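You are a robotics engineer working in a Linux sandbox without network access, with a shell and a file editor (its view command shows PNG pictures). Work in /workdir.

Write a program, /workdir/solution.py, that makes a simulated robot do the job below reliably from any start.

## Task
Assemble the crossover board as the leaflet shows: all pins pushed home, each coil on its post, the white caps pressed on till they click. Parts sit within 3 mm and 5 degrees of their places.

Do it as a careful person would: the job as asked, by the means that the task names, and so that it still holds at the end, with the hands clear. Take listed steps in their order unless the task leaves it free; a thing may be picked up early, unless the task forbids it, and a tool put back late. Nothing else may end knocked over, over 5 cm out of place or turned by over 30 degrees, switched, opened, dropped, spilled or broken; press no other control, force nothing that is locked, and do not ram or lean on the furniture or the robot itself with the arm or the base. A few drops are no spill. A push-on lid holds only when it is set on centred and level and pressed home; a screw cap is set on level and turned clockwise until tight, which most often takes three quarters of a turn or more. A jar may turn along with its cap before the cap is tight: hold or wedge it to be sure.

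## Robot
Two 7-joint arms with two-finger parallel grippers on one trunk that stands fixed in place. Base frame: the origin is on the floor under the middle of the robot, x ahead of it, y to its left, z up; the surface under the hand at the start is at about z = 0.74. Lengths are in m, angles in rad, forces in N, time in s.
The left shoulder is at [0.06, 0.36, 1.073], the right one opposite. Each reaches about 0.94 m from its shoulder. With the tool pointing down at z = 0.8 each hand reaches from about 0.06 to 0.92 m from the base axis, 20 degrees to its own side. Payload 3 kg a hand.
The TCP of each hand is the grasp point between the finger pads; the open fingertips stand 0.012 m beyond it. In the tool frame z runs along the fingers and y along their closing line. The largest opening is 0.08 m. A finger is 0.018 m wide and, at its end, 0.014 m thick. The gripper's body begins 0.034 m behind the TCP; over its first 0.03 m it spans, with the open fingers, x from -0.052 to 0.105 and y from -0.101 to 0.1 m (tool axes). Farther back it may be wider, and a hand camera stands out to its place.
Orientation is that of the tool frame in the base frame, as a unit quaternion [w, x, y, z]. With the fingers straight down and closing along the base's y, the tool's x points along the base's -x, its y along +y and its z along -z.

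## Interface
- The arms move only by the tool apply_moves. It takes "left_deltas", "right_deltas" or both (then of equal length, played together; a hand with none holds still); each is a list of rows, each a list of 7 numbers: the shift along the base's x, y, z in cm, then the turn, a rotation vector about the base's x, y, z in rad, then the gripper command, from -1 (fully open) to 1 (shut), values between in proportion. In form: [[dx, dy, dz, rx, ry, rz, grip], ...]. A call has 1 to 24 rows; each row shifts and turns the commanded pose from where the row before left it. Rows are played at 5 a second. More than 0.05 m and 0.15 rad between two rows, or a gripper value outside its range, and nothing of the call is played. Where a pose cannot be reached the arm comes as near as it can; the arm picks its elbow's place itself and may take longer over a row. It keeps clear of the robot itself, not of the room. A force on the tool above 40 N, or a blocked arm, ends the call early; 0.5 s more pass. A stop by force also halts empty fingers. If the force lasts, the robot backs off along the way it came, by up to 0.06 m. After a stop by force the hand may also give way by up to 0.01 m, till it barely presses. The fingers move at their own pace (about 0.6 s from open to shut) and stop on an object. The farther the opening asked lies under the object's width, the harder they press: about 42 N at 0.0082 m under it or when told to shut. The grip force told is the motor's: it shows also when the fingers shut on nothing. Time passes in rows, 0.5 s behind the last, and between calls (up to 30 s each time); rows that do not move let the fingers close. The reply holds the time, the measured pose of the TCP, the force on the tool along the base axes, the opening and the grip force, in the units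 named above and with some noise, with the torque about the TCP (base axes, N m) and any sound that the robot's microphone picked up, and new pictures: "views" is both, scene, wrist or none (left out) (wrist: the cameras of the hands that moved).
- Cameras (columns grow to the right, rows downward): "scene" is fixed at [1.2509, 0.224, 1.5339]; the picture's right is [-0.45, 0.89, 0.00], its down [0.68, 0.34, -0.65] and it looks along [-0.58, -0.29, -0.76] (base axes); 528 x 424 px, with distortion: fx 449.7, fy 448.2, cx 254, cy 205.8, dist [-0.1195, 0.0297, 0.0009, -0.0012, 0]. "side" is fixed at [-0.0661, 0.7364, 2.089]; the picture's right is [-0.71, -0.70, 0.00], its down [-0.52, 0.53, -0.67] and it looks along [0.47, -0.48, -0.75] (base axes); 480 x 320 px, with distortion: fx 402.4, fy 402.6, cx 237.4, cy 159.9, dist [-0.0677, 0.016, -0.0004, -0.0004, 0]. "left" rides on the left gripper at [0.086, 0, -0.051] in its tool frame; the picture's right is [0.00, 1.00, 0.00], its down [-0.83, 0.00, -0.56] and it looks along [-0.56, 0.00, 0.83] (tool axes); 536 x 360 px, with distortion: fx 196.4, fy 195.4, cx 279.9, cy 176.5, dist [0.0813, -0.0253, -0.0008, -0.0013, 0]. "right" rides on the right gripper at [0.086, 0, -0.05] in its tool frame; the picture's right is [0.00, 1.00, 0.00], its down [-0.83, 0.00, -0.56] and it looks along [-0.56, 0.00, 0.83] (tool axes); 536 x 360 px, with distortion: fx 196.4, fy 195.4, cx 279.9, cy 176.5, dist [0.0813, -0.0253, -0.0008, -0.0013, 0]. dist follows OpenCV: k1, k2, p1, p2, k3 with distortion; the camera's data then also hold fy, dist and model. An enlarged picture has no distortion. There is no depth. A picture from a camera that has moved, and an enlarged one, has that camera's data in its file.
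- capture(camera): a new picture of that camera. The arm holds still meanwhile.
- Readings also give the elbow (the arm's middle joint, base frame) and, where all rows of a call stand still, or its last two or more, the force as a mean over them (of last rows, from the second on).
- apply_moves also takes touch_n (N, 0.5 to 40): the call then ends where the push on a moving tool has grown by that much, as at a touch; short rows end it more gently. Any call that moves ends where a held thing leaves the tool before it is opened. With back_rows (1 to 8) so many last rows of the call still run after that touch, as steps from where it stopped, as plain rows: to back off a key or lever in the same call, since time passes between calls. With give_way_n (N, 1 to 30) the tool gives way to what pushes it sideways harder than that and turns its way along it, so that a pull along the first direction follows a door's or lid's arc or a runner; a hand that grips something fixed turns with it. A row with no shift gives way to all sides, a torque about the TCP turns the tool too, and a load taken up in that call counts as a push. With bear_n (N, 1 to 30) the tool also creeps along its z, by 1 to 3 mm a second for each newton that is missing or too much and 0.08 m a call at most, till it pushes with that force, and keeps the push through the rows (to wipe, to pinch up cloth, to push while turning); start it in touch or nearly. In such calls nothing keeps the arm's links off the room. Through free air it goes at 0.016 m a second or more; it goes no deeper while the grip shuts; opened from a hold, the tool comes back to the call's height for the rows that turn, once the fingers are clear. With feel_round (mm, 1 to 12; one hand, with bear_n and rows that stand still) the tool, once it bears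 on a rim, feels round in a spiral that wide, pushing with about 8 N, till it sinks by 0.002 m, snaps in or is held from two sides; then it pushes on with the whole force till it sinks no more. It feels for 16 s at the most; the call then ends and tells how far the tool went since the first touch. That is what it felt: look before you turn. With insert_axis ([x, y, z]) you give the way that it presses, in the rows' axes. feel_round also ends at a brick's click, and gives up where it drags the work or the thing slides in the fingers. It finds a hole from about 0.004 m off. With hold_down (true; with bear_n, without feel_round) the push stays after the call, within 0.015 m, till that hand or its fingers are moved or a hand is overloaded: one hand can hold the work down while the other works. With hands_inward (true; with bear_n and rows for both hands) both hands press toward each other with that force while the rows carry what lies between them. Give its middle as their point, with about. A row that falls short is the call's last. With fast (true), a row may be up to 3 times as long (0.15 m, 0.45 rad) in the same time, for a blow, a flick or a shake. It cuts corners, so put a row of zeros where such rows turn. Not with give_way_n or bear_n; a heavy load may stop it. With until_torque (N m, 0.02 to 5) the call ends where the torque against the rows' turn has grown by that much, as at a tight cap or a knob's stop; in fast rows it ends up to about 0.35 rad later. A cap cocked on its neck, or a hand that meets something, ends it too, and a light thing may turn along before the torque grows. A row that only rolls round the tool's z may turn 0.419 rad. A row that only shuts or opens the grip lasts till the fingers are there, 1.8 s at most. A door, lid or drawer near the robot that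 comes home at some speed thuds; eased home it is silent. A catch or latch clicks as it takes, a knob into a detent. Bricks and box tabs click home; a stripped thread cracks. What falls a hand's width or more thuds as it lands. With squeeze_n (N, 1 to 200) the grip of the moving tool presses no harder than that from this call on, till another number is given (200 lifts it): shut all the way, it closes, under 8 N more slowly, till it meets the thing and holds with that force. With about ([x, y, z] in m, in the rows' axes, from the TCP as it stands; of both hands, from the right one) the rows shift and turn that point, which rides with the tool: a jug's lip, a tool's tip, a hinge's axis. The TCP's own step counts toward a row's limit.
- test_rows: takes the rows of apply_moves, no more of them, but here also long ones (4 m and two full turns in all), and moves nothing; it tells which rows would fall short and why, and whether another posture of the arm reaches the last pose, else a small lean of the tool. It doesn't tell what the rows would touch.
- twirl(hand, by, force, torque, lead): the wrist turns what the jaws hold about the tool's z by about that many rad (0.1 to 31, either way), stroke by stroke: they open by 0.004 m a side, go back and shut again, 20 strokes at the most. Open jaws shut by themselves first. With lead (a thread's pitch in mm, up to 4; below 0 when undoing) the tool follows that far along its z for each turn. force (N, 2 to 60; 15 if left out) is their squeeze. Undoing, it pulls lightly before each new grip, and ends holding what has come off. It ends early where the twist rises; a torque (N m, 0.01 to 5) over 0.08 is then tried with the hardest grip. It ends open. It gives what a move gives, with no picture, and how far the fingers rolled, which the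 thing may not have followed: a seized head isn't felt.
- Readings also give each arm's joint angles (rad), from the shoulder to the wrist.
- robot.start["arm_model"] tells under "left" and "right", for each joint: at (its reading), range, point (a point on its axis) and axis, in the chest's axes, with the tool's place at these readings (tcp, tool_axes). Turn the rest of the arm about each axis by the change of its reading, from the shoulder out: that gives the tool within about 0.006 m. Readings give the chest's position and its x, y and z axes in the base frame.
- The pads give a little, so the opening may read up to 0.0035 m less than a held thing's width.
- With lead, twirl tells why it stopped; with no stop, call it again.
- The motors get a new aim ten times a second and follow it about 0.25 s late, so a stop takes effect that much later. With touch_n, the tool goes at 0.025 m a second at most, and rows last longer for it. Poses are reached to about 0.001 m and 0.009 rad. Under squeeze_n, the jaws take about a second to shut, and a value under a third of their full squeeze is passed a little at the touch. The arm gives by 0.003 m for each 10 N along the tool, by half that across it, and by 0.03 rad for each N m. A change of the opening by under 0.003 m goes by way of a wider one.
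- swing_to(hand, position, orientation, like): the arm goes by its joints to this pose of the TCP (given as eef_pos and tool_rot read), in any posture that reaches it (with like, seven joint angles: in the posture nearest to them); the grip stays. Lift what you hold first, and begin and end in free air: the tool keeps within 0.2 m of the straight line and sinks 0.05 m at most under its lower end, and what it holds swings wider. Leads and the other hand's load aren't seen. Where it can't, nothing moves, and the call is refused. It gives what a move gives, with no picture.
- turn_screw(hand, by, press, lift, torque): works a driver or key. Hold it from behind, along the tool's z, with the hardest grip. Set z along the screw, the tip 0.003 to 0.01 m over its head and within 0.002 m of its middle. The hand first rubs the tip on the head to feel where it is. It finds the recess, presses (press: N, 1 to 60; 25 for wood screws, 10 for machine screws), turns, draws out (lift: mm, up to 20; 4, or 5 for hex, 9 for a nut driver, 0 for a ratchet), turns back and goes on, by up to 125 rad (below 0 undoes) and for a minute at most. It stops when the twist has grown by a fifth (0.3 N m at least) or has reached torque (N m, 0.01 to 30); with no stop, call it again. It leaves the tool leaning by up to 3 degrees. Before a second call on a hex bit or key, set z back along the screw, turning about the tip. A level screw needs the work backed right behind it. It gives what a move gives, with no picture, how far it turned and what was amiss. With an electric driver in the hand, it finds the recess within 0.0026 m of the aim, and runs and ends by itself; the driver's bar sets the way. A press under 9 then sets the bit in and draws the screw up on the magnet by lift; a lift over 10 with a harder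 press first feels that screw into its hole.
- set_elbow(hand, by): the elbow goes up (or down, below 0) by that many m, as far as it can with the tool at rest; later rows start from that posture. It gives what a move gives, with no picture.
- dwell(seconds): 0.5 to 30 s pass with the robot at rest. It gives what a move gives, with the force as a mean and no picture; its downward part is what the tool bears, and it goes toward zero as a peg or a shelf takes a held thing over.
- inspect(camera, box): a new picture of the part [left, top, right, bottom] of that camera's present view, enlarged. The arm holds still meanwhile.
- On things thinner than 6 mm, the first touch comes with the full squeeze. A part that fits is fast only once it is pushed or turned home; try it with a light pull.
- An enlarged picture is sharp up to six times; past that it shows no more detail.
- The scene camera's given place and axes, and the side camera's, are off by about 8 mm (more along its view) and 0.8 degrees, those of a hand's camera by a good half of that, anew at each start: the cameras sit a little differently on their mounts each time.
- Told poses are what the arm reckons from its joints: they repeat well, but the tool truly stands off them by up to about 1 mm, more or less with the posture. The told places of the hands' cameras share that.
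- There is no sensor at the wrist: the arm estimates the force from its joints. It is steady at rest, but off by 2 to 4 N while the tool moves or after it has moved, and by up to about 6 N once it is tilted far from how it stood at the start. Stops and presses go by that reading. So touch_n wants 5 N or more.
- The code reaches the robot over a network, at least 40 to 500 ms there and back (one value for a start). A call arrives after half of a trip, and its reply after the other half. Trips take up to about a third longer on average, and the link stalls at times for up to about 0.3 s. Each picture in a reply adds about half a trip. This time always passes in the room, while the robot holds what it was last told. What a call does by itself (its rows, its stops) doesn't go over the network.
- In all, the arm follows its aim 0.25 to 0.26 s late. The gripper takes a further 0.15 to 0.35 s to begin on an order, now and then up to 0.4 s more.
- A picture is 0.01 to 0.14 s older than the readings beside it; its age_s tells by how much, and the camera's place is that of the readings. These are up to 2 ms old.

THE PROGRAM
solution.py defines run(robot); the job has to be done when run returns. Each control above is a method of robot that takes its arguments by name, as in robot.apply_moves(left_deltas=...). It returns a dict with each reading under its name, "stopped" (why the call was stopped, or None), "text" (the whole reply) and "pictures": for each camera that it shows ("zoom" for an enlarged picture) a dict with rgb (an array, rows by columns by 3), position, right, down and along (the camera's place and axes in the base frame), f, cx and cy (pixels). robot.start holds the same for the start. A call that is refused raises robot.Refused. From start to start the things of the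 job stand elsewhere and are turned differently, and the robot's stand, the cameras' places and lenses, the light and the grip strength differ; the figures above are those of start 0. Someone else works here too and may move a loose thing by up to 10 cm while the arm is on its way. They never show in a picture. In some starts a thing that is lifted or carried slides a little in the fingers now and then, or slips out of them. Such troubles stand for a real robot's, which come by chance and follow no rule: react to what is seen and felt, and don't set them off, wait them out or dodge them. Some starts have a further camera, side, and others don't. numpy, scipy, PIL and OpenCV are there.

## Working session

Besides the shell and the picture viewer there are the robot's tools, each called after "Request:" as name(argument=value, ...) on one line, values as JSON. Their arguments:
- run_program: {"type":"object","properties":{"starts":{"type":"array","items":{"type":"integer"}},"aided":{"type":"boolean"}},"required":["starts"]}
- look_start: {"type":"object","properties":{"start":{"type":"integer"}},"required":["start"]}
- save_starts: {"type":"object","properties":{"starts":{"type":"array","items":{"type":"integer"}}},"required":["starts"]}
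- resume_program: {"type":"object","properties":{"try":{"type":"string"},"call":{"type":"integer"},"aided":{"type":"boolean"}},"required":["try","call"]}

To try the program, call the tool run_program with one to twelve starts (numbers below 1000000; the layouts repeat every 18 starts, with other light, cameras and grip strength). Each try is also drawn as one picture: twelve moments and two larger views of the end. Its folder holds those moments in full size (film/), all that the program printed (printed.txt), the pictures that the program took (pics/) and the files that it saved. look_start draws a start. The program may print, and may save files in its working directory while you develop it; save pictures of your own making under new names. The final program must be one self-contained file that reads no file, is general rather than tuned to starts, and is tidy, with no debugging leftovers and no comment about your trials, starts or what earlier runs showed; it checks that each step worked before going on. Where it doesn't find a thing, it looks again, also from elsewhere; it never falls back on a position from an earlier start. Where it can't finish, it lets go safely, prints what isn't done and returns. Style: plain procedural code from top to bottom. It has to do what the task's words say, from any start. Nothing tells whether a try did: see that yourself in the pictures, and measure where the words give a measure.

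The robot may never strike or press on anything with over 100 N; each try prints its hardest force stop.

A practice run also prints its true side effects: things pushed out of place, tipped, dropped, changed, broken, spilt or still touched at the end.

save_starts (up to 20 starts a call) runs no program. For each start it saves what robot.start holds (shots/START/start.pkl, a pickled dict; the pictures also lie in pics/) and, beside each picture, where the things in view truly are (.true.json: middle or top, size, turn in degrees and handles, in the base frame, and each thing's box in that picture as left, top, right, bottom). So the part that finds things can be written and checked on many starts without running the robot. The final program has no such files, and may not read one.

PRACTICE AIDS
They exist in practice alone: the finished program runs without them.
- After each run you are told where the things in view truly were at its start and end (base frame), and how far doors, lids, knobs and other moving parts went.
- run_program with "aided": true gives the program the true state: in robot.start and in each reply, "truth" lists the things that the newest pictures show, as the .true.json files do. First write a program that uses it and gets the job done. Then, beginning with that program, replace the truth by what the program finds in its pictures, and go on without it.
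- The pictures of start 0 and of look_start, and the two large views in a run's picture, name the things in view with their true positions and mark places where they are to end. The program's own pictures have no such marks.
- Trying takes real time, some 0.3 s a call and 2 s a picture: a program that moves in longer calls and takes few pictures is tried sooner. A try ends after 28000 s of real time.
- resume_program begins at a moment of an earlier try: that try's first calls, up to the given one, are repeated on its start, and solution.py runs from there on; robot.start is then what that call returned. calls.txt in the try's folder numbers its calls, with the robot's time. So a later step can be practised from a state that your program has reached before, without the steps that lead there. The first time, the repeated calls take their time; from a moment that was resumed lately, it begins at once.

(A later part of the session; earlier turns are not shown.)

View /workdir/pics/m.png

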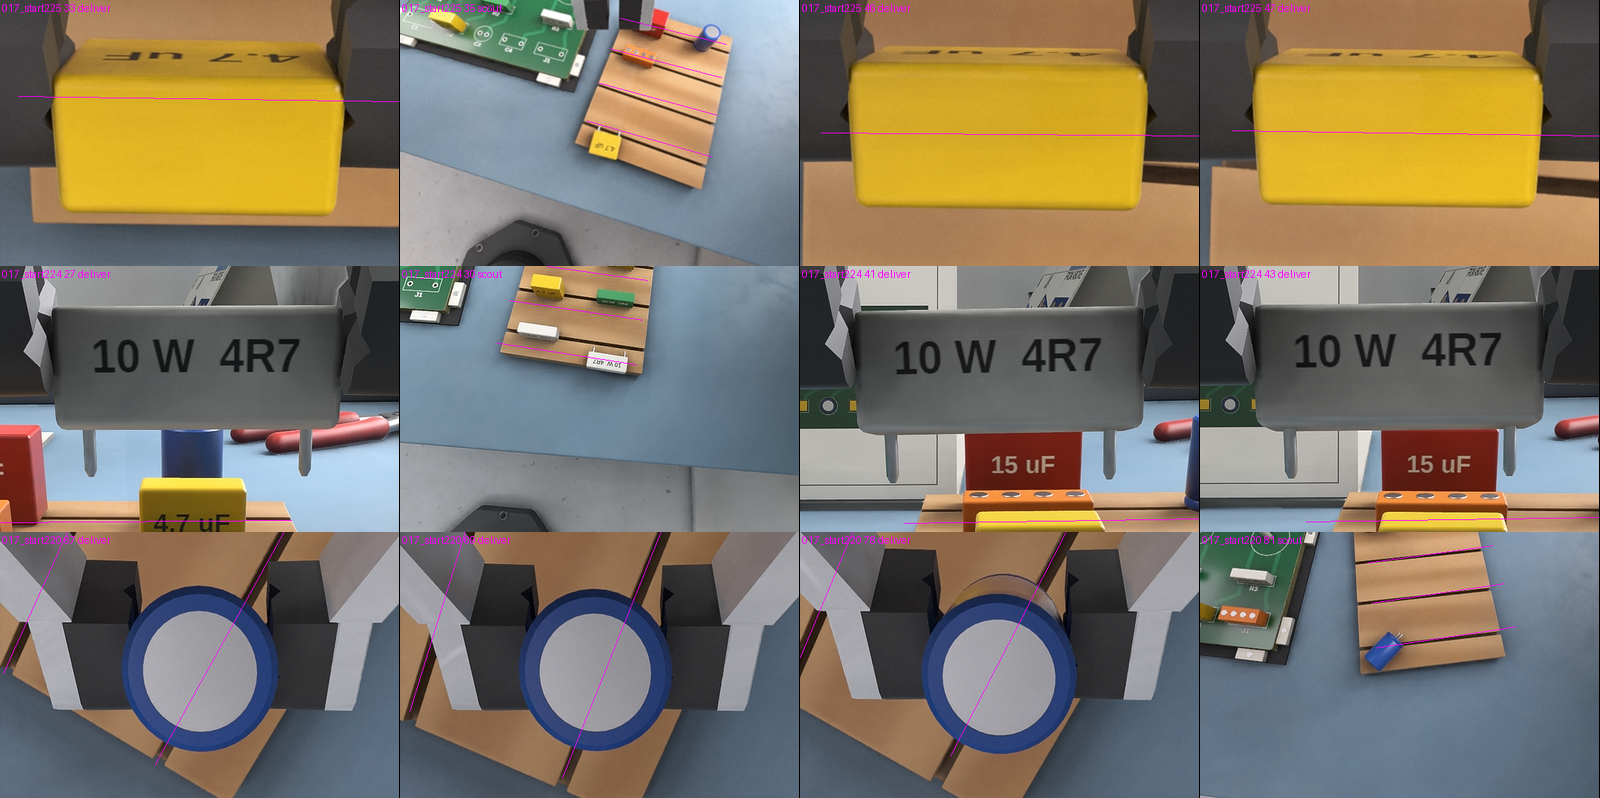

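```bash
cd /workdir && ls && wc -l new/* && cat build.sh && cat new/a_head.py new/b_move.py
```

```text
build.sh
cal0.pkl
dev.py
ed.py
lg.py
mont.py
new
new_bak_016
new_bak_017
off.py
off2.py
pics
runs
shots
sm.py
sol_dbg_013.py
solution.py
src
start0
t1.py
t10.py
t11.py
t12.py
t13.py
t14.py
t15.py
t16.py
t17.py
t18.py
t19.py
t2.py
t20.py
t21.py
t22.py
t23.py
t24.py
t3.py
t4.py
t5.py
t6.py
t7.py
t8.py
t9.py
tr.sh
vw.py
  220 new/a_head.py
  204 new/b_move.py
  230 new/c_see.py
   91 new/d_board.py
  237 new/e_find.py
  175 new/f_plan.py
  195 new/g_work.py
   25 new/x_drop.py
   28 new/x_elb.py
   64 new/z_dbg.py
 1469 total
#!/bin/bash
# build.sh [dbg|final] [extra test file]
cd /workdir
F="new/a_head.py new/b_move.py new/c_see.py new/d_board.py new/e_find.py new/f_plan.py new/g_work.py"
if [ "$1" = final ]; then cat $F | grep -v '^ *debug[a-z_]*(' > solution.py; else cat $F new/z_dbg.py $2 > solution.py; fi
python3 -c "import ast;ast.parse(open('solution.py').read())" && wc -l solution.py
"""Assemble the crossover board: resistors, capacitors and connector, then the coils, then their caps.

Each hand camera is first calibrated on the board's holes. Every part is then found in the pictures,
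gripped in a way that is within reach and clear of everything else, checked in the fingers, and pressed
home by touch. A part that is moved, slides or falls is looked for again and, if need be, stood up.
Lengths are in m, angles in rad and forces in N; a pose is a 4 x 4 matrix in the base frame.
"""
import cv2
import numpy as np
from scipy.optimize import least_squares
from scipy.spatial.transform import Rotation

# ---------------------------------------------------------------- the robot

SIDE = {"left": 1, "right": -1}
OTHER = {"left": "right", "right": "left"}
SHOULDER = {"left": np.array([0.06, 0.36, 1.073]), "right": np.array([0.06, -0.36, 1.073])}
ARM = 0.708                                   # shoulder to wrist, a little short of stretched
WRIST = 0.207                                 # from the wrist to the TCP
OPEN = 0.08
UP = np.array([0.0, 0.0, 1.0])
DOWN = np.diag([-1.0, 1.0, -1.0])             # fingers down, closing along y, camera toward the robot
CAMERA_AT = np.array([0.0862, 0.0, -0.0508])  # the hand camera in the tool frame
CAMERA_AXES = np.array([[0.0, -0.8269, -0.5623], [1.0, 0.0, 0.0], [0.0, -0.5623, 0.8269]])
# The hand as boxes (x, y and z ranges in the tool frame); a finger's y counts from its pad.
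FINGER = [((-0.009, 0.009), (0.0, 0.014), (-0.006, 0.012)), ((-0.010, 0.010), (0.010, 0.020), (-0.016, -0.008)),
          ((-0.010, 0.010), (0.014, 0.027), (-0.034, -0.016))]
PALM = [((-0.019, 0.019), (-0.101, 0.101), (-0.060, -0.034)), ((-0.028, 0.028), (-0.101, 0.101), (-0.105, -0.070)),
        ((-0.050, -0.028), (-0.017, 0.017), (-0.079, -0.043)), ((0.078, 0.093), (-0.014, 0.014), (-0.060, -0.047)),
        ((0.093, 0.107), (-0.014, 0.014), (-0.075, -0.063)), ((-0.050, 0.050), (-0.050, 0.050), (-0.220, -0.115))]

# ---------------------------------------------------------------- the parts
# A part's frame has its origin under the middle of its body, x along its row of pins and z up.

SIZE = {"white resistor": (0.0398, 0.0108, 0.0158), "green resistor": (0.0398, 0.0108, 0.0158),
        "yellow capacitor": (0.0306, 0.0147, 0.0248), "red capacitor": (0.0415, 0.0215, 0.0318),
        "blue capacitor": (0.0218, 0.0218, 0.0338), "orange connector": (0.0400, 0.0148, 0.0180),
        "large coil": (0.0560, 0.0560, 0.0220), "medium coil": (0.0450, 0.0450, 0.0220),
        "small coil": (0.0337, 0.0337, 0.0220), "cap": (0.0200, 0.0200, 0.0128),
        "kitting block": (0.150, 0.200, 0.016), "post": (0.008, 0.008, 0.030), "stop": (0.031, 0.011, 0.010)}
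PITCH = {"white resistor": 0.0320, "green resistor": 0.0320, "yellow capacitor": 0.0239,
         "red capacitor": 0.0373, "blue capacitor": 0.0100, "orange connector": 0.0299}
PIN = 0.007
COILS = ("medium coil", "small coil", "large coil")
GROOVES = (-0.075, -0.025, 0.025, 0.075)      # they run along the kitting block's x
# A colour is one or more ranges: least and most hue (degrees), least and most saturation, least brightness.
# They hold once the picture is balanced so that the table looks like TABLE_RGB.
TABLE_RGB = np.array([110.0, 140.0, 165.0])
WHITE, COPPER, GREEN = [(-60, 300, 0.0, 0.19, 70)], [(8, 29, 0.42, 1.0, 25)], [(115, 160, 0.33, 1.0, 35)]
COLOUR = {"white resistor": WHITE, "cap": WHITE, "post": WHITE, "stop": WHITE, **dict.fromkeys(COILS, COPPER),
          "green resistor": GREEN, "yellow capacitor": [(42, 85, 0.38, 1.0, 55)],
          "red capacitor": [(-15, 11, 0.36, 1.0, 35)], "blue capacitor": [(215, 260, 0.42, 1.0, 35)],
          "orange connector": [(12, 31, 0.60, 1.0, 75), (12, 41, 0.51, 1.0, 115), (12, 25, 0.33, 1.0, 130)],
          "kitting block": [(26, 41, 0.22, 0.60, 55), (41, 75, 0.15, 0.38, 130)]}
# Glossy sides mirror what is round them, so from above a part may show only its top: a thin slice of it.
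SLICE = 0.002
SIZE.update({kind + " top": (length, width, SLICE) for kind, (length, width, _) in SIZE.items()})
COLOUR.update({kind + " top": colour for kind, colour in COLOUR.items()})

# ---------------------------------------------------------------- the board, as the leaflet shows it
# The board's frame has its origin in the middle of the top face, x toward the posts and y toward C1.

TABLE = 0.74
BOARD_RISE = 0.0135                           # the top face above the table
BOARD, HOLDER = (0.085, 0.130), (0.098, 0.143)  # half the length and width of the board and of the plate under it
STOPS = [(x * i, y * j, yaw) for x, y, yaw in ((0.061, 0.136, 0.0), (0.091, 0.105, np.pi / 2))
         for i in (-1, 1) for j in (-1, 1)]   # the white blocks that keep the board on the plate
SLOTS = {"R1": ("white resistor", -0.0076, 0.0893), "R2": ("green resistor", -0.0076, -0.0008),
         "R3": ("white resistor", -0.0076, -0.0906), "C2": ("yellow capacitor", -0.0535, 0.0451),
         "C4": ("yellow capacitor", -0.0535, -0.0418), "J1": ("orange connector", -0.0535, -0.0967),
         "C3": ("blue capacitor", -0.0535, 0.0021), "C1": ("red capacitor", -0.0535, 0.0971)}
POSTS = {"medium coil": (0.0470, -0.0906), "small coil": (0.0470, -0.0008), "large coil": (0.0470, 0.0893)}
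HOLES = np.array([[x, y + side * PITCH[kind] / 2, 0.0] for kind, x, y in SLOTS.values() for side in (-1, 1)])
STEPS = {**{name: (kind, (x, y, 0.0)) for name, (kind, x, y) in SLOTS.items()},   # in the leaflet's order
         **{coil: (coil, (x, y, 0.0)) for coil, (x, y) in POSTS.items()},
         **{"cap on the " + coil: ("cap", (x, y, SIZE[coil][2])) for coil, (x, y) in POSTS.items()}}

state = {}


class Failed(Exception):
    """A step could not be done."""


# ---------------------------------------------------------------- geometry

def turn(axis, angle):
    return Rotation.from_euler(axis, angle).as_matrix()


def rotvec(matrix):
    return Rotation.from_matrix(matrix).as_rotvec()


def frame(position, axes=np.eye(3)):
    pose = np.eye(4)
    pose[:3, :3], pose[:3, 3] = axes, position
    return pose


def nudge(step):
    """The pose for a shift step[:3] and a rotation vector step[3:6]."""
    return frame(step[:3], cv2.Rodrigues(np.array(step[3:6], float))[0])


def apply(pose, points):
    return np.asarray(points, float) @ pose[:3, :3].T + pose[:3, 3]


def raised(pose, by):
    return frame(pose[:3, 3] + by * UP, pose[:3, :3])


def at_height(pose, z):
    return raised(pose, z - pose[2, 3])


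def heading(pose):
    return np.arctan2(pose[1, 0], pose[0, 0])


def tilt(pose):
    return np.arccos(np.clip(pose[2, 2], -1, 1))


def apart(a, b):
    """The level distance between two points."""
    return np.hypot(a[0] - b[0], a[1] - b[1])


def around(point, half, up=0.0):
    """The corners of a box that stands on the point."""
    hx, hy = np.broadcast_to(half, 2)
    return np.asarray(point) + np.array([[x, y, z] for x in (-hx, hx) for y in (-hy, hy) for z in (0, up)])


def is_round(kind):
    return SIZE[kind][0] == SIZE[kind][1]


def corners(kind):
    """Points whose hull is the part's body, with its rounded edges."""
    length, width, height = SIZE[kind]
    if is_round(kind):
        bevel = {"cap": 0.0013, "blue capacitor": 0.001, "post": 0.001}.get(kind, 0.0002)
        angles = np.linspace(0, 2 * np.pi, 36, endpoint=False)
        rings = [(width / 2, 0.0), (width / 2, height - bevel), (width / 2 - bevel, height)]
        return np.vstack([np.c_[r * np.cos(angles), r * np.sin(angles), np.full(36, z)] for r, z in rings])
    bevel = 0.0006 if kind in PITCH else 0.0001
    return np.vstack([around([0, 0, dz], (length / 2 - dx, width / 2 - dy), height - 2 * dz)
                      for dx, dy, dz in bevel * (1 - np.eye(3))])


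def pins(kind):
    """The tips of the part's pins."""
    return np.array([[side * PITCH[kind] / 2, 0, -PIN] for side in (-1, 1) if kind in PITCH]).reshape(-1, 3)


def solid(kind):
    return np.vstack([corners(kind), pins(kind)])


def middle(kind, pose):
    return apply(pose, [0, 0, SIZE[kind][2] / 2])


def lowest(kind, pose):
    return apply(pose, corners(kind))[:, 2].min()


def within(pose, half, point):
    """Whether the point lies over the rectangle round the pose."""
    return (np.abs(apply(np.linalg.inv(pose), point)[:2]) <= half).all()


def table(hand):
    return state[hand]["board"][2, 3] - BOARD_RISE if "board" in state[hand] else TABLE


def seat(hand, step):
    """The pose that the step's part is to have."""
    return state[hand]["board"] @ frame(STEPS[step][1], turn("z", np.pi / 2))


def hand_axes(yaw, lean=0.0, roll=0.0):
    """Fingers down, the camera looking toward yaw; lean swings the fingertips that way, roll to its left."""
    return turn("z", yaw) @ turn("y", -lean) @ turn("x", roll) @ DOWN


def bearing(hand, points):
    way = np.asarray(points)[..., :2] - SHOULDER[hand][:2]
    return np.arctan2(way[..., 1], way[..., 0])


def twist(hand, poses):
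    """How far the wrist is turned inward, toward the other hand, at these poses."""
    yaw = np.arctan2(-poses[..., 0, 1], poses[..., 1, 1])
    return (SIDE[hand] * (bearing(hand, poses[..., :3, 3]) - yaw) + 2.35) % (2 * np.pi) - 2.35


def wrist(poses):
    return poses[..., :3, 3] - WRIST * poses[..., :3, 2]


def wrist_bend(hand, poses):
    """How far the fingers point below the forearm's line, with the elbow up."""
    way, axis = wrist(poses) - SHOULDER[hand], poses[..., :3, 2]
    out = np.hypot(way[..., 0], way[..., 1])
    pitch = np.arctan2(axis[..., 2], (axis * way)[..., :2].sum(-1) / out)
    joint = out + 1j * way[..., 2] - 0.088j * np.exp(1j * pitch)
    at_wrist = np.arccos(np.clip((np.abs(joint) ** 2 + 0.393 ** 2 - 0.327 ** 2) / (2 * 0.393 * np.abs(joint)), -1, 1))
    return np.angle(joint) - at_wrist - 0.212 - pitch


def reaches(hand, poses, arm=ARM):
    """Whether the arm is long enough for these poses."""
    axis, way = poses[..., :3, 2], wrist(poses) - SHOULDER[hand]
    along = (way * axis).sum(-1)
    return np.hypot(along, np.linalg.norm(way - along[..., None] * axis, axis=-1) - 0.088) <= arm



# ---------------------------------------------------------------- room for the hand

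CELL, CORNER, CELLS = 0.002, np.array([0.30, -0.70]), (420, 700)  # the map of heights


def disc(radius):
    return cv2.getStructuringElement(cv2.MORPH_ELLIPSE, (2 * int(round(radius)) + 1,) * 2)


def cells(points):
    return np.clip(np.rint((points[..., :2] - CORNER) / CELL).astype(np.int32), 0, np.array(CELLS, np.int32) - 1)


def fixed_things(hand):
    """The posts, the stops and the parts that are in place, each as its kind and pose."""
    if "board" not in state[hand]:
        return []
    board = state[hand]["board"]
    return ([("post", board @ frame([x, y, 0])) for x, y in POSTS.values()]
            + [("stop", board @ frame([x, y, -0.009], turn("z", yaw))) for x, y, yaw in STOPS]
            + [(STEPS[step][0], seat(hand, step)) for step in state["done"]])


def heights(hand, margin, without=None):
    """A map of how high the known things stand within margin of each cell."""
    things = fixed_things(hand) + [(thing["kind"], thing["pose"]) for thing in state["loose"] if thing is not without]
    if "block" in state:
        things.append(("kitting block", state["block"]))
    solids = [apply(pose, corners(kind)) for kind, pose in things]
    solids += [apply(thing["pose"], [tip, tip * [1, 1, 0]]) for thing in state["loose"] for tip in pins(thing["kind"])]
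    if "board" in state[hand]:
        solids += [apply(state[hand]["board"], around(z * UP, half)) for z, half in ((-0.007, HOLDER), (0, BOARD))]
    ground = np.full(CELLS, table(hand), np.float32)
    for points in sorted(solids, key=lambda points: points[:, 2].max()):
        cv2.fillConvexPoly(ground, cv2.convexHull(cells(points)[:, ::-1].copy()), float(points[:, 2].max()))
    if "leaflet" in state[hand]:
        foot, end = state[hand]["leaflet"]
        x, y = (CORNER[k] + CELL * np.arange(CELLS[k]) for k in (0, 1))
        ground += np.outer(np.clip(2 * (x - foot + 0.006), 0, 0.35), SIDE[hand] * (end - y) > -0.01)
    return cv2.dilate(ground, disc(margin / CELL))


def hand_points(opening):
    """Points all over the hand's surface, in the tool frame."""
    points = []
    for box in PALM + [(x, side * (np.array(y) + opening / 2), z) for x, y, z in FINGER for side in (-1, 1)]:
        spacing = 0.006 + 0.12 * abs(box[2][1])
        grid = np.stack(np.meshgrid(*[np.linspace(a, b, int(abs(b - a) / spacing) + 2) for a, b in box]), -1)
        grid[1:-1, 1:-1, 1:-1] = np.nan
        points.append(grid[~np.isnan(grid[..., 0])])
    return np.vstack(points)


def headroom(ground, poses, points):
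    """For each pose, by how much all the points stay above the ground."""
    room = []
    for first in range(0, len(poses), 200):
        some = poses[first:first + 200]
        placed = points @ some[:, :3, :3].transpose(0, 2, 1) + some[:, None, :3, 3]
        at = cells(placed)
        room.extend((placed[..., 2] - ground[at[..., 0], at[..., 1]]).min(1))
    return np.array(room)


# ---------------------------------------------------------------- moving

def note(reply):
    """Keep the readings of a reply, and whether a part was heard to snap home."""
    for hand in SIDE:
        if hand + "_eef_pos" in reply:
            w, x, y, z = reply[hand + "_tool_rot"]
            state[hand]["pose"] = frame(reply[hand + "_eef_pos"], Rotation.from_quat([x, y, z, w]).as_matrix())
            state[hand].update(gap=reply[hand + "_finger_gap"], elbow=np.array(reply[hand + "_elbow"]))
    sounds = " ".join(line for line in reply["text"].split("\n") if line.startswith("heard"))
    if "snap" in sounds or "click" in sounds:
        state["snapped"] = True
    return reply


def tool(hand):
    return state[hand]["pose"].copy()


def as_deltas(hand, rows):
    grip = float(np.clip(1 - 2 * state[hand]["opening"] / OPEN, -1, 1))
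    return {hand + "_deltas": [[*map(float, 100 * row[:3]), *map(float, row[3:]), grip] for row in rows]}


def tuck_elbow(hand):
    """Raise the elbow if it has swung aside, where it could meet the room."""
    outward = SIDE[hand] * turn("z", bearing(hand, wrist(tool(hand))))[:, 1]
    if not -0.10 < (state[hand]["elbow"] - SHOULDER[hand]) @ outward < 0.04:
        note(state["robot"].set_elbow(hand=hand, by=0.3))


def play(hand, rows, **options):
    """Play rows of shift and rotation vector, in calls that swing the elbow little; returns whether they all ran."""
    rows = np.array(rows)
    while len(rows):
        sweeps = np.abs(rows[:24, 5]) + 2 * np.hypot(*rows[:24, :2].T)
        swings = np.cumsum(np.hypot(*rows[:24, 3:5].T) + (0.1 + np.hypot(*tool(hand)[:2, 2])) * sweeps)
        count = max((swings <= 0.25).sum(), 1)
        if note(state["robot"].apply_moves(**as_deltas(hand, rows[:count]), **options))["stopped"]:
            return False
        if swings[count - 1] > 0.04 and not options:
            tuck_elbow(hand)
        rows = rows[count:]
    return True


def stride(start, end):
    return np.r_[end[:3, 3] - start[:3, 3], rotvec(end[:3, :3] @ start[:3, :3].T)]


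def move(hand, *poses, step=0.035, rest=1, **options):
    """Go through the poses in straight lines."""
    arm = state[hand]
    if np.linalg.norm(rotvec(arm["aim"] @ arm["pose"][:3, :3].T)) > 0.02:
        arm["aim"] = arm["pose"][:3, :3]
    rows = []
    for start, end in zip((frame(arm["pose"][:3, 3], arm["aim"]), *poses), poses):
        row = stride(start, end)
        count = int(max(np.linalg.norm(row[:3]) / step, np.linalg.norm(row[3:]) / 0.12)) + 1
        rows += [row / count] * count
    arm["aim"] = poses[-1][:3, :3]
    return play(hand, rows + [np.zeros(6)] * rest, **options)


def shift(hand, by, step, **options):
    count = int(np.linalg.norm(by) / step) + 1
    return play(hand, [np.r_[by, 0, 0, 0] / count] * count, **options)


def arrive(hand, *poses, within=0.0007, **options):
    """Go through the poses and trim the last one by the readings; returns whether the hand got there."""
    free = move(hand, *poses, **options)
    for trims_left in (3, 2, 1, 0):
        off = (poses[-1] - tool(hand))[:3, 3]
        if not free or not trims_left or not within < np.linalg.norm(off) < 0.01:
            return free and np.linalg.norm(off) < max(within, 0.003)
        free = shift(hand, 0.7 * off, 0.02)


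def set_fingers(hand, opening):
    state[hand]["opening"] = min(opening, OPEN)
    play(hand, [np.zeros(6)] * 4)


def route(hand, start, end):
    """Poses that lead up from start and across to above end, with the hand and its load clear of all things."""
    way, twists = [start, end], twist(hand, np.array([start, end]))
    if np.ptp(twists) > 2.2:
        halfway = (start + end)[:3, 3] / 2
        way.insert(1, frame(halfway, hand_axes(bearing(hand, halfway) - SIDE[hand] * twists.mean())))
    crossing = []
    for a, b in zip(way, way[1:]):
        for row in np.outer(np.linspace(0, 1, 13), stride(a, b)):
            crossing.append(at_height(frame(a[:3, 3] + row[:3], nudge(row)[:3, :3] @ a[:3, :3]), 0.0))
    ground = np.maximum(heights(hand, 0.008), table(hand) + 0.05)
    level = 0.008 - headroom(ground, np.array(crossing), np.vstack([hand_points(OPEN), state[hand]["load"]])).min()
    return [at_height(pose, max(pose[2, 3], level)) for pose in way]


def travel(hand, pose, **options):
    return arrive(hand, *route(hand, tool(hand), pose), pose, **options)


def rise(hand):
    """Go straight up till the hand and its load are above all things."""
    return move(hand, route(hand, tool(hand), tool(hand))[0], step=0.012, rest=0)


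def can_follow(hand, poses):
    """Whether the arm could go through the poses."""
    make_way(hand)
    rows = [stride(start, end) for start, end in zip([tool(hand)] + poses, poses)]
    try:
        return "every row is in reach" in state["robot"].test_rows(**as_deltas(hand, rows))["text"]
    except state["robot"].Refused:
        return False


def park(hand):
    rest = frame([0.48, 0.38 * SIDE[hand], 0.98], DOWN)
    if np.abs(stride(tool(hand), rest)).max() > 0.02:
        state[hand]["opening"] = OPEN
        travel(hand, rest, within=0.01)


def make_way(hand):
    """Take the other hand out of this one's way."""
    park(OTHER[hand])


def viewpoint(hand, axes, distance, target):
    """A pose within reach that has the target in the camera's view, clear of the fingers."""
    ray = axes @ CAMERA_AXES @ np.array([0.0, -0.16, 0.987])
    pose = frame(np.asarray(target) - distance * ray - axes @ CAMERA_AT, axes)
    while not reaches(hand, pose, ARM - 0.005) and apart(pose[:3, 3], SHOULDER[hand]) > 0.3:
        pose[:3, 3] -= 0.004 * turn("z", bearing(hand, pose[:3, 3]))[:, 0]
    ground = np.maximum(heights(hand, 0.01), table(hand) + 0.05)
    return raised(pose, max(0.008 - headroom(ground, pose[None], hand_points(OPEN))[0], 0))
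```

```bash
cd /workdir && cat new/c_see.py new/d_board.py
```

```text
# ---------------------------------------------------------------- pictures

def camera_pose(picture):
    """The told pose of the camera, set right by the measured error of its mount."""
    return picture["told"] @ nudge(state[picture["hand"]]["mount"])


def project(picture, points, camera=None):
    camera = camera_pose(picture) if camera is None else camera
    seen = (np.asarray(points) - camera[:3, 3]) @ camera[:3, :3]
    return seen[..., :2] / np.maximum(seen[..., 2:], 1e-3) * picture["f"] + picture["centre"]


def cast(picture, pixels, z):
    """Where the rays through the pixels meet the height z."""
    camera = camera_pose(picture)
    flat = (np.asarray(pixels, float) - picture["centre"]) / picture["f"]
    rays = np.concatenate([flat, np.ones_like(flat[..., :1])], -1) @ camera[:3, :3].T
    return camera[:3, 3] + rays * (z - camera[2, 3]) / np.minimum(rays[..., 2:], -1e-3)


def pixel_size(picture, point):
    camera = camera_pose(picture)
    return max((point - camera[:3, 3]) @ camera[:3, 2], 0.01) / picture["f"]


def sample(image, pixels):
    flat = np.resize(pixels.astype(np.float32), (pixels.size // 2048 + 1, 1024, 2))
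    values = cv2.remap(image, flat, None, cv2.INTER_LINEAR, borderMode=cv2.BORDER_REPLICATE)
    return values.reshape(-1, *image.shape[2:])[:pixels.size // 2].reshape(*pixels.shape[:-1], *image.shape[2:])


def plan_view(picture, image, centre, half, cell):
    """The image laid flat on the level plane through centre; also the place of each of its cells."""
    hx, hy = np.round(np.broadcast_to(half, 2) / cell)
    x, y = np.meshgrid(np.arange(-hx, hx + 1) * cell, np.arange(-hy, hy + 1) * cell, indexing="ij")
    places = np.asarray(centre) + np.stack([x, y, np.zeros_like(x)], -1)
    return sample(image, project(picture, places)), places


def look(hand, points):
    """An enlarged picture from the hand camera that takes in the points."""
    lens = state[hand]["lens"]
    size = np.array(lens["rgb"].shape[1::-1])
    camera = tool(hand) @ frame(CAMERA_AT, CAMERA_AXES) @ nudge(state[hand]["mount"])
    flat = np.clip(project({"f": 1.0, "centre": 0.0}, points, camera), -1.4, 1.4)
    r2 = (flat ** 2).sum(1, keepdims=True)
    pixels = flat * (1 + lens["dist"][0] * r2 + lens["dist"][1] * r2 ** 2) * lens["f"] + [lens["cx"], lens["cy"]]
    half = size / 2 * np.clip((np.ptp(pixels, axis=0) / size).max(), 1 / 6, 0.98)
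    centre = np.clip((pixels.min(0) + pixels.max(0)) / 2, half, size - half)
    box = [int(round(edge)) for edge in (*(centre - half), *(centre + half))]
    zoom = note(state["robot"].inspect(camera=hand, box=box))["pictures"]["zoom"]
    axes = Rotation.from_matrix(np.array([zoom["right"], zoom["down"], zoom["along"]]).T).as_matrix()
    return {"hand": hand, "rgb": np.asarray(zoom["rgb"], np.float32), "told": frame(zoom["position"], axes),
            "f": zoom["f"], "centre": np.array([zoom["cx"], zoom["cy"]])}


def look_from(hand, axes, distance, target, half, up=0.0):
    """Bring the camera to that distance from the target and take a picture of the box round it."""
    travel(hand, viewpoint(hand, axes, distance, target), within=0.01)
    return look(hand, around(target, half, up))


def balance_colours(picture):
    """Learn the camera's colour cast from the table, the commonest colour in a wide picture."""
    pixels = picture["rgb"].reshape(-1, 3) + 1
    tint = np.log(pixels[:, [0, 2]] / pixels[:, 1:2])
    counts, reds, blues = np.histogram2d(*tint.T, bins=30, range=[(-0.6, 0.0), (0.0, 0.6)])
    i, j = np.unravel_index(cv2.blur(counts, (3, 3)).argmax(), counts.shape)
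    table = np.abs(tint - [reds[i] + 0.01, blues[j] + 0.01]).max(1) < 0.05
    state[picture["hand"]]["gain"] = (TABLE_RGB / np.median(pixels[table], axis=0)).astype(np.float32)


def fill(picture, solids):
    """1 where the picture shows one of the solids, each given as points."""
    mask = np.zeros(picture["rgb"].shape[:2], np.uint8)
    for points in solids:
        cv2.fillConvexPoly(mask, cv2.convexHull(np.rint(project(picture, points).clip(-9999, 9999)).astype(np.int32)), 1)
    return mask


def colour_mask(picture, kind):
    """1 where the picture has the colour of this kind of thing."""
    arm = state[picture["hand"]]
    if "hsv" not in picture:
        balanced = cv2.GaussianBlur(picture["rgb"], (0, 0), 0.8) * arm["gain"]
        picture["hsv"] = cv2.split(cv2.cvtColor(balanced, cv2.COLOR_RGB2HSV))
    if kind not in picture:
        hue, saturation, value = picture["hsv"]
        mask = np.any([((hue - first) % 360 <= last - first) & (saturation >= palest) & (saturation <= richest)
                       & (value > darkest) for first, last, palest, richest, darkest in COLOUR[kind]], axis=0)
        if COLOUR[kind] == GREEN:             # the board is green too, but a little bluer
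            board = mask & (fill(picture, [apply(arm["board"], around([0, 0, 0], np.add(BOARD, 0.003)))]) > 0)
            mask[board] = hue[board] < np.median(hue[board]) - 3.5 if board.any() else False
        picture[kind] = mask.astype(np.uint8)
    return picture[kind]


def tones(picture):
    """The picture as two tints and a weakened brightness, so that shadows count for little."""
    if "tones" not in picture:
        logs = np.log(cv2.GaussianBlur(picture["rgb"], (0, 0), 0.8) + 15)
        picture["tones"] = logs @ np.float32([[0.71, 0.41, 0.15], [0.0, -0.82, 0.15], [-0.71, 0.41, 0.15]])
    return picture["tones"]


# ---------------------------------------------------------------- fitting a part's shape to pictures

# The ways in which a fit may shift and turn a pose, one a row; a whole row costs as much as a pixel's miss.
ANYHOW = np.diag([0.05, 0.05, 0.05, 1.0, 1.0, 1.0])
LEVEL, STANDING, SLIDING = ANYHOW[[0, 1, 2, 5]], ANYHOW[[0, 1, 5]], ANYHOW[[0, 1]]
ALL_WAYS = np.array([[np.cos(a), np.sin(a)] for a in np.linspace(0, 2 * np.pi, 32, endpoint=False)])


def moved(kind, pose, step):
    """The pose shifted by step[:3] and turned about the part's middle by step[3:], along the base's axes."""
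    centre = middle(kind, pose)
    return frame(centre) @ nudge(step) @ frame(-centre) @ pose


def adjust(kind, pose, freedom, misses):
    """The pose nearby that makes misses(pose), in pixels, smallest; and the misses that remain."""
    fit = least_squares(lambda x: np.r_[misses(moved(kind, pose, x @ freedom)), x], np.zeros(len(freedom)),
                        loss="soft_l1", x_scale="jac", max_nfev=20, ftol=1e-4)
    return moved(kind, pose, fit.x @ freedom), fit.fun[:-len(freedom)]


def blobs(picture, kind, known=()):
    """The patches of the kind's colour that lie wholly in the picture and aren't the known things (kinds and poses).

    Each is given by its outermost pixels in ALL_WAYS, with a third column that tells where a known thing may hide more.
    """
    pixel = pixel_size(picture, cast(picture, np.array(picture["rgb"].shape[1::-1]) / 2, TABLE))
    mask, hiding = colour_mask(picture, kind), np.zeros(picture["rgb"].shape[:2], np.uint8)
    for other, pose in known:
        shape = cv2.dilate(fill(picture, [apply(pose, corners(other))]), disc(0.0015 / pixel))
        mask, hiding = mask > (shape & colour_mask(picture, other)), hiding | shape
    hiding, tidying = cv2.dilate(hiding, disc(0.001 / pixel + 1)), [(cv2.MORPH_CLOSE, 0.003), (cv2.MORPH_OPEN, 0.0012)]
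    for operation, radius in tidying[::-1] if COLOUR[kind] in (WHITE, GREEN) else tidying:
        mask = cv2.morphologyEx(mask.astype(np.uint8), operation, disc(max(radius / pixel, 1)))
    found = []
    for outline in cv2.findContours(mask, cv2.RETR_EXTERNAL, cv2.CHAIN_APPROX_SIMPLE)[0]:
        x, y = outline[(outline[:, 0] @ ALL_WAYS.T).argmax(0), 0].T
        if cv2.contourArea(outline) > 30 and 0 < x.min() < x.max() < mask.shape[1] - 1 and 0 < y.min() < y.max() < len(mask) - 1:
            found.append(np.c_[x, y, hiding[y, x]])
    return found


def blob_middle(blob):
    return (blob.min(0) + blob.max(0))[:2] / 2


def fit_blobs(kind, pose, views, freedom):
    """Fit the part's silhouette to a blob in each (picture, blob); returns the pose and the mean miss in m."""
    body, cameras = corners(kind), [camera_pose(picture) for picture, _ in views]
    edges = np.vstack([blob for _, blob in views])
    extents = (edges[:, :2] * np.tile(ALL_WAYS, (len(views), 1))).sum(1) + 0.5

    def misses(trial):
        beyond = np.concatenate([(project(picture, apply(trial, body), camera) @ ALL_WAYS.T).max(0)
                                 for (picture, _), camera in zip(views, cameras)]) - extents
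        return np.where((edges[:, 2] > 0) & (beyond > 0), 0.05 * beyond, beyond)
    pose, left = adjust(kind, pose, freedom, misses)
    return pose, np.abs(left).mean() * pixel_size(views[0][0], pose[:3, 3])


def rim(picture, kind, pose, count=90):
    """Points of the part along its silhouette, with their pixels and outward normals."""
    body = corners(kind)
    flat = project(picture, apply(pose, body))
    order = cv2.convexHull(flat.astype(np.float32), returnPoints=False)[:, 0]
    order = np.r_[order, order[0]]
    sides = np.diff(flat[order], axis=0)
    ends = np.r_[0, np.cumsum(np.linalg.norm(sides, axis=1))]
    at = (np.arange(count) + 0.5) / count * ends[-1]
    points = np.c_[tuple(np.interp(at, ends, body[order, k]) for k in range(3))]
    along = sides[np.searchsorted(ends, at) - 1]
    return points, project(picture, apply(pose, points)), along[:, ::-1] * [1, -1] / np.linalg.norm(along, axis=1, keepdims=True)


def edge_strength(picture, kind, pixels, normals, reach):
    """How much each place within reach pixels along the normals looks like the edge of such a part."""
    line = pixels[..., None, :] + np.arange(-reach - 3, reach + 4)[:, None] * normals[:, None]
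    shade, own = sample(tones(picture), line), sample(colour_mask(picture, kind).astype(np.float32), line)
    step = np.linalg.norm(shade[..., 4:-2, :] - shade[..., 2:-4, :], axis=-1)
    return step / (step + 0.15) * (0.25 + 0.75 * own[..., :-6]) * (1 - 0.6 * own[..., 6:])


def best_shift(kind, pose, pictures, spacing, *spans):
    """The pose, shifted so that its silhouette lies best on edges; each span is a way and how far along it to try."""
    shifts = np.zeros((1, 3))
    for way, first, last in spans:
        shifts = (shifts[:, None] + np.outer(np.linspace(first, last, int((last - first) / spacing) + 2), way)).reshape(-1, 3)
    scores = 0
    for picture in pictures:
        points, _, normals = rim(picture, kind, pose, 60)
        reach = max(int(0.4 * spacing / pixel_size(picture, pose[:3, 3])), 1)
        pixels = project(picture, apply(pose, points) + shifts[:, None])
        scores += edge_strength(picture, kind, pixels, normals, reach).max(2).mean(1)
    return frame(shifts[scores.argmax()]) @ pose


def fit_standing(kind, pose, picture, radius):
    """Fit a part that has kept its height and tilt and is within radius of the pose."""
    pose = best_shift(kind, pose, [picture], radius / 8, *[(way, -radius, radius) for way in np.eye(3)[:2]])
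    return fit_edges(kind, pose, [picture], SLIDING if is_round(kind) and tilt(pose) < 0.1 else STANDING)


def fit_edges(kind, pose, pictures, freedom, reach=0.002):
    """Draw the part's silhouette onto the edges in the pictures; returns the pose and the share of it on edges."""
    start = pose
    for shrink in (1, 0.5, 0.25):
        marks = []
        for picture in pictures:
            span = max(int(reach * shrink / pixel_size(picture, pose[:3, 3])), 3)
            points, pixels, normals = rim(picture, kind, pose)
            offsets = np.arange(-span, span + 1)
            strength = edge_strength(picture, kind, pixels, normals, span)
            peak = offsets[(strength * np.exp(-0.3 * (offsets / span) ** 2)).argmax(1)]
            weights = strength ** 3 * (np.abs(offsets - peak[:, None]) <= 1) + 1e-9
            targets = (pixels * normals).sum(1) + weights @ offsets / weights.sum(1)
            good = strength.max(1) > 0.12
            marks.append((picture, camera_pose(picture), points[good], normals[good], targets[good]))
        pose, misses = adjust(kind, start, freedom, lambda trial: np.concatenate(
            [(project(picture, apply(trial, points), camera) * normals).sum(1) - targets
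             for picture, camera, points, normals, targets in marks]))
    slack = max(1.2, 0.0005 / pixel_size(pictures[0], pose[:3, 3]))
    return pose, (np.abs(misses) < slack).sum() / (len(pixels) * len(pictures))


# ---------------------------------------------------------------- the board and the cameras' mounts

def hole_scores(picture, centre, half, cell):
    """How much each place near centre looks like a dark hole in a light pad, on the green or in glare."""
    n = int(round(0.0040 / cell))
    r = np.hypot(*np.meshgrid(np.arange(-n, n + 1), np.arange(-n, n + 1))) * cell
    blur = max(0.0003, 0.8 * pixel_size(picture, centre)) / cell
    flat, places = plan_view(picture, picture["rgb"][..., 0], centre, np.asarray(half) + n * cell, cell)
    scores = []
    for ground in (-0.6, 0.6):
        pad = cv2.GaussianBlur(np.select([r < 0.0018, r < 0.0034], [-1.0, 1.0], ground).astype(np.float32), (0, 0), blur)
        clear = cv2.matchTemplate(flat, pad, cv2.TM_CCOEFF) > 3 * np.abs(pad - pad.mean()).sum()
        scores.append(cv2.matchTemplate(flat, pad, cv2.TM_CCOEFF_NORMED) * clear)
    return np.maximum(*scores), places[n:-n, n:-n]


def find_hole(picture, near, radius):
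    """The pixel of the hole within radius of near, or None."""
    cell = 0.0002
    scores, places = hole_scores(picture, near, radius, cell)
    i, j = np.unravel_index(scores.argmax(), scores.shape)
    if scores[i, j] < 0.55 or not (0 < i < scores.shape[0] - 1 and 0 < j < scores.shape[1] - 1):
        return None
    peak = [(a - c) / (2 * (a + c - 2 * b) - 1e-9) for a, b, c in (scores[i - 1:i + 2, j], scores[i, j - 1:j + 2])]
    return project(picture, places[i, j] + cell * np.array([*peak, 0.0]))


def match_holes(picture, centre, half):
    """Find the board's pattern among the holes near centre; returns which holes are seen and their pixels."""
    scores, places = hole_scores(picture, centre, half, 0.0006)
    peaks = (scores == cv2.dilate(scores, np.ones((9, 9)))) & (scores > 0.5)
    spots = places[peaks][np.argsort(-scores[peaks])[:60]]
    seen, pattern = spots @ [1, 1j, 0], HOLES @ [1, 1j, 0]
    best = np.zeros(len(HOLES), bool), None
    for a, b in [(0, 5), (1, 4), (7, 11), (6, 10), (0, 8), (3, 14), (2, 11)]:
        stretch = (seen[None] - seen[:, None]) / (pattern[b] - pattern[a])
        for i, j in np.argwhere((np.abs(np.abs(stretch) - 1) < 0.08) & (np.abs(np.angle(stretch)) < 0.8)):
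            gaps = np.abs(seen[i] + stretch[i, j] * (pattern - pattern[a])[:, None] - seen)
            if (gaps.min(1) < 0.0025).sum() > best[0].sum():
                best = gaps.min(1) < 0.0025, gaps.argmin(1)
    return (HOLES[best[0]], project(picture, spots[best[1][best[0]]])) if best[0].sum() >= 10 else None



def find_board(hand):
    """The board's rough pose."""
    for x, y, yaw in [(0.73, 0.0, 0.0), (0.70, 0.0, -0.6), (0.62, 0.12, 0.0), (0.62, -0.12, 0.0), (0.78, 0.1, -0.3)]:
        centre = np.array([x, y * SIDE[hand], TABLE + BOARD_RISE])
        picture = look_from(hand, hand_axes(yaw * SIDE[hand]), 0.27, centre, (0.10, 0.17))
        match = match_holes(picture, centre, (0.15, 0.22))
        if match:
            holes, seen = match[0], cast(picture, match[1], centre[2])
            axes = turn("z", np.angle(np.vdot((holes - holes.mean(0)) @ [1, 1j, 0], seen @ [1, 1j, 0])))
            return frame(seen.mean(0) - axes @ holes.mean(0), axes)
    raise Failed("the board was not found")


def solve_mount(hand, board, views):
    """Solve for the camera's mount and the board's pose from views of (picture, holes, pixels)."""
    def misses(x):
        pose = frame(x[6:9], turn("z", x[9]))
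        return np.concatenate([(project(picture, apply(pose, holes), picture["told"] @ nudge(x)) - pixels).ravel()
                               for picture, holes, pixels in views])
    guess = np.r_[state[hand]["mount"], board[:3, 3], heading(board)]
    fit = least_squares(misses, guess, loss="soft_l1", f_scale=0.5, x_scale=0.001)
    state[hand]["mount"] = fit.x[:6]
    debug("mount", hand, [len(v[1]) for v in views], np.round(fit.x * 1000, 2), np.median(np.abs(fit.fun)).round(2))
    return frame(fit.x[6:9], turn("z", fit.x[9])), np.median(np.abs(fit.fun))


def calibrate(hand, board):
    """Look at the holes from several sides, to learn how the camera sits and where this arm finds the board."""
    centre, views = apply(board, HOLES.mean(0)), []
    for yaw, lean, roll in [(-30, -12, 0), (0, 15, 15), (0, 0, -20), (45, -12, 0), (90, -12, 0), (90, 12, -10),
                            (60, -20, 10), (20, -20, 0), (-45, 0, 10), (0, -5, 0)]:
        axes = hand_axes(*np.radians([-yaw * SIDE[hand], lean, -roll * SIDE[hand]]))
        picture = look_from(hand, board[:3, :3] @ axes, 0.20, centre, (0.04, 0.125))
        match = match_holes(picture, centre, (0.09, 0.15))
        views += [(picture, *match)] if match else []
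        if len(views) == 6:
            break
    if len(views) < 4:
        raise Failed(f"the {hand} camera did not see enough of the board's holes")
    board, miss = solve_mount(hand, board, views)
    for k, (picture, holes, pixels) in enumerate(views):
        finer = [find_hole(picture, hole, 0.002) for hole in apply(board, holes)]
        views[k] = picture, holes, np.array([old if new is None else new for old, new in zip(pixels, finer)])
    state[hand]["board"], miss = solve_mount(hand, board, views)
    if miss > 1.0:
        raise Failed(f"the {hand} camera's views of the board do not agree")
```

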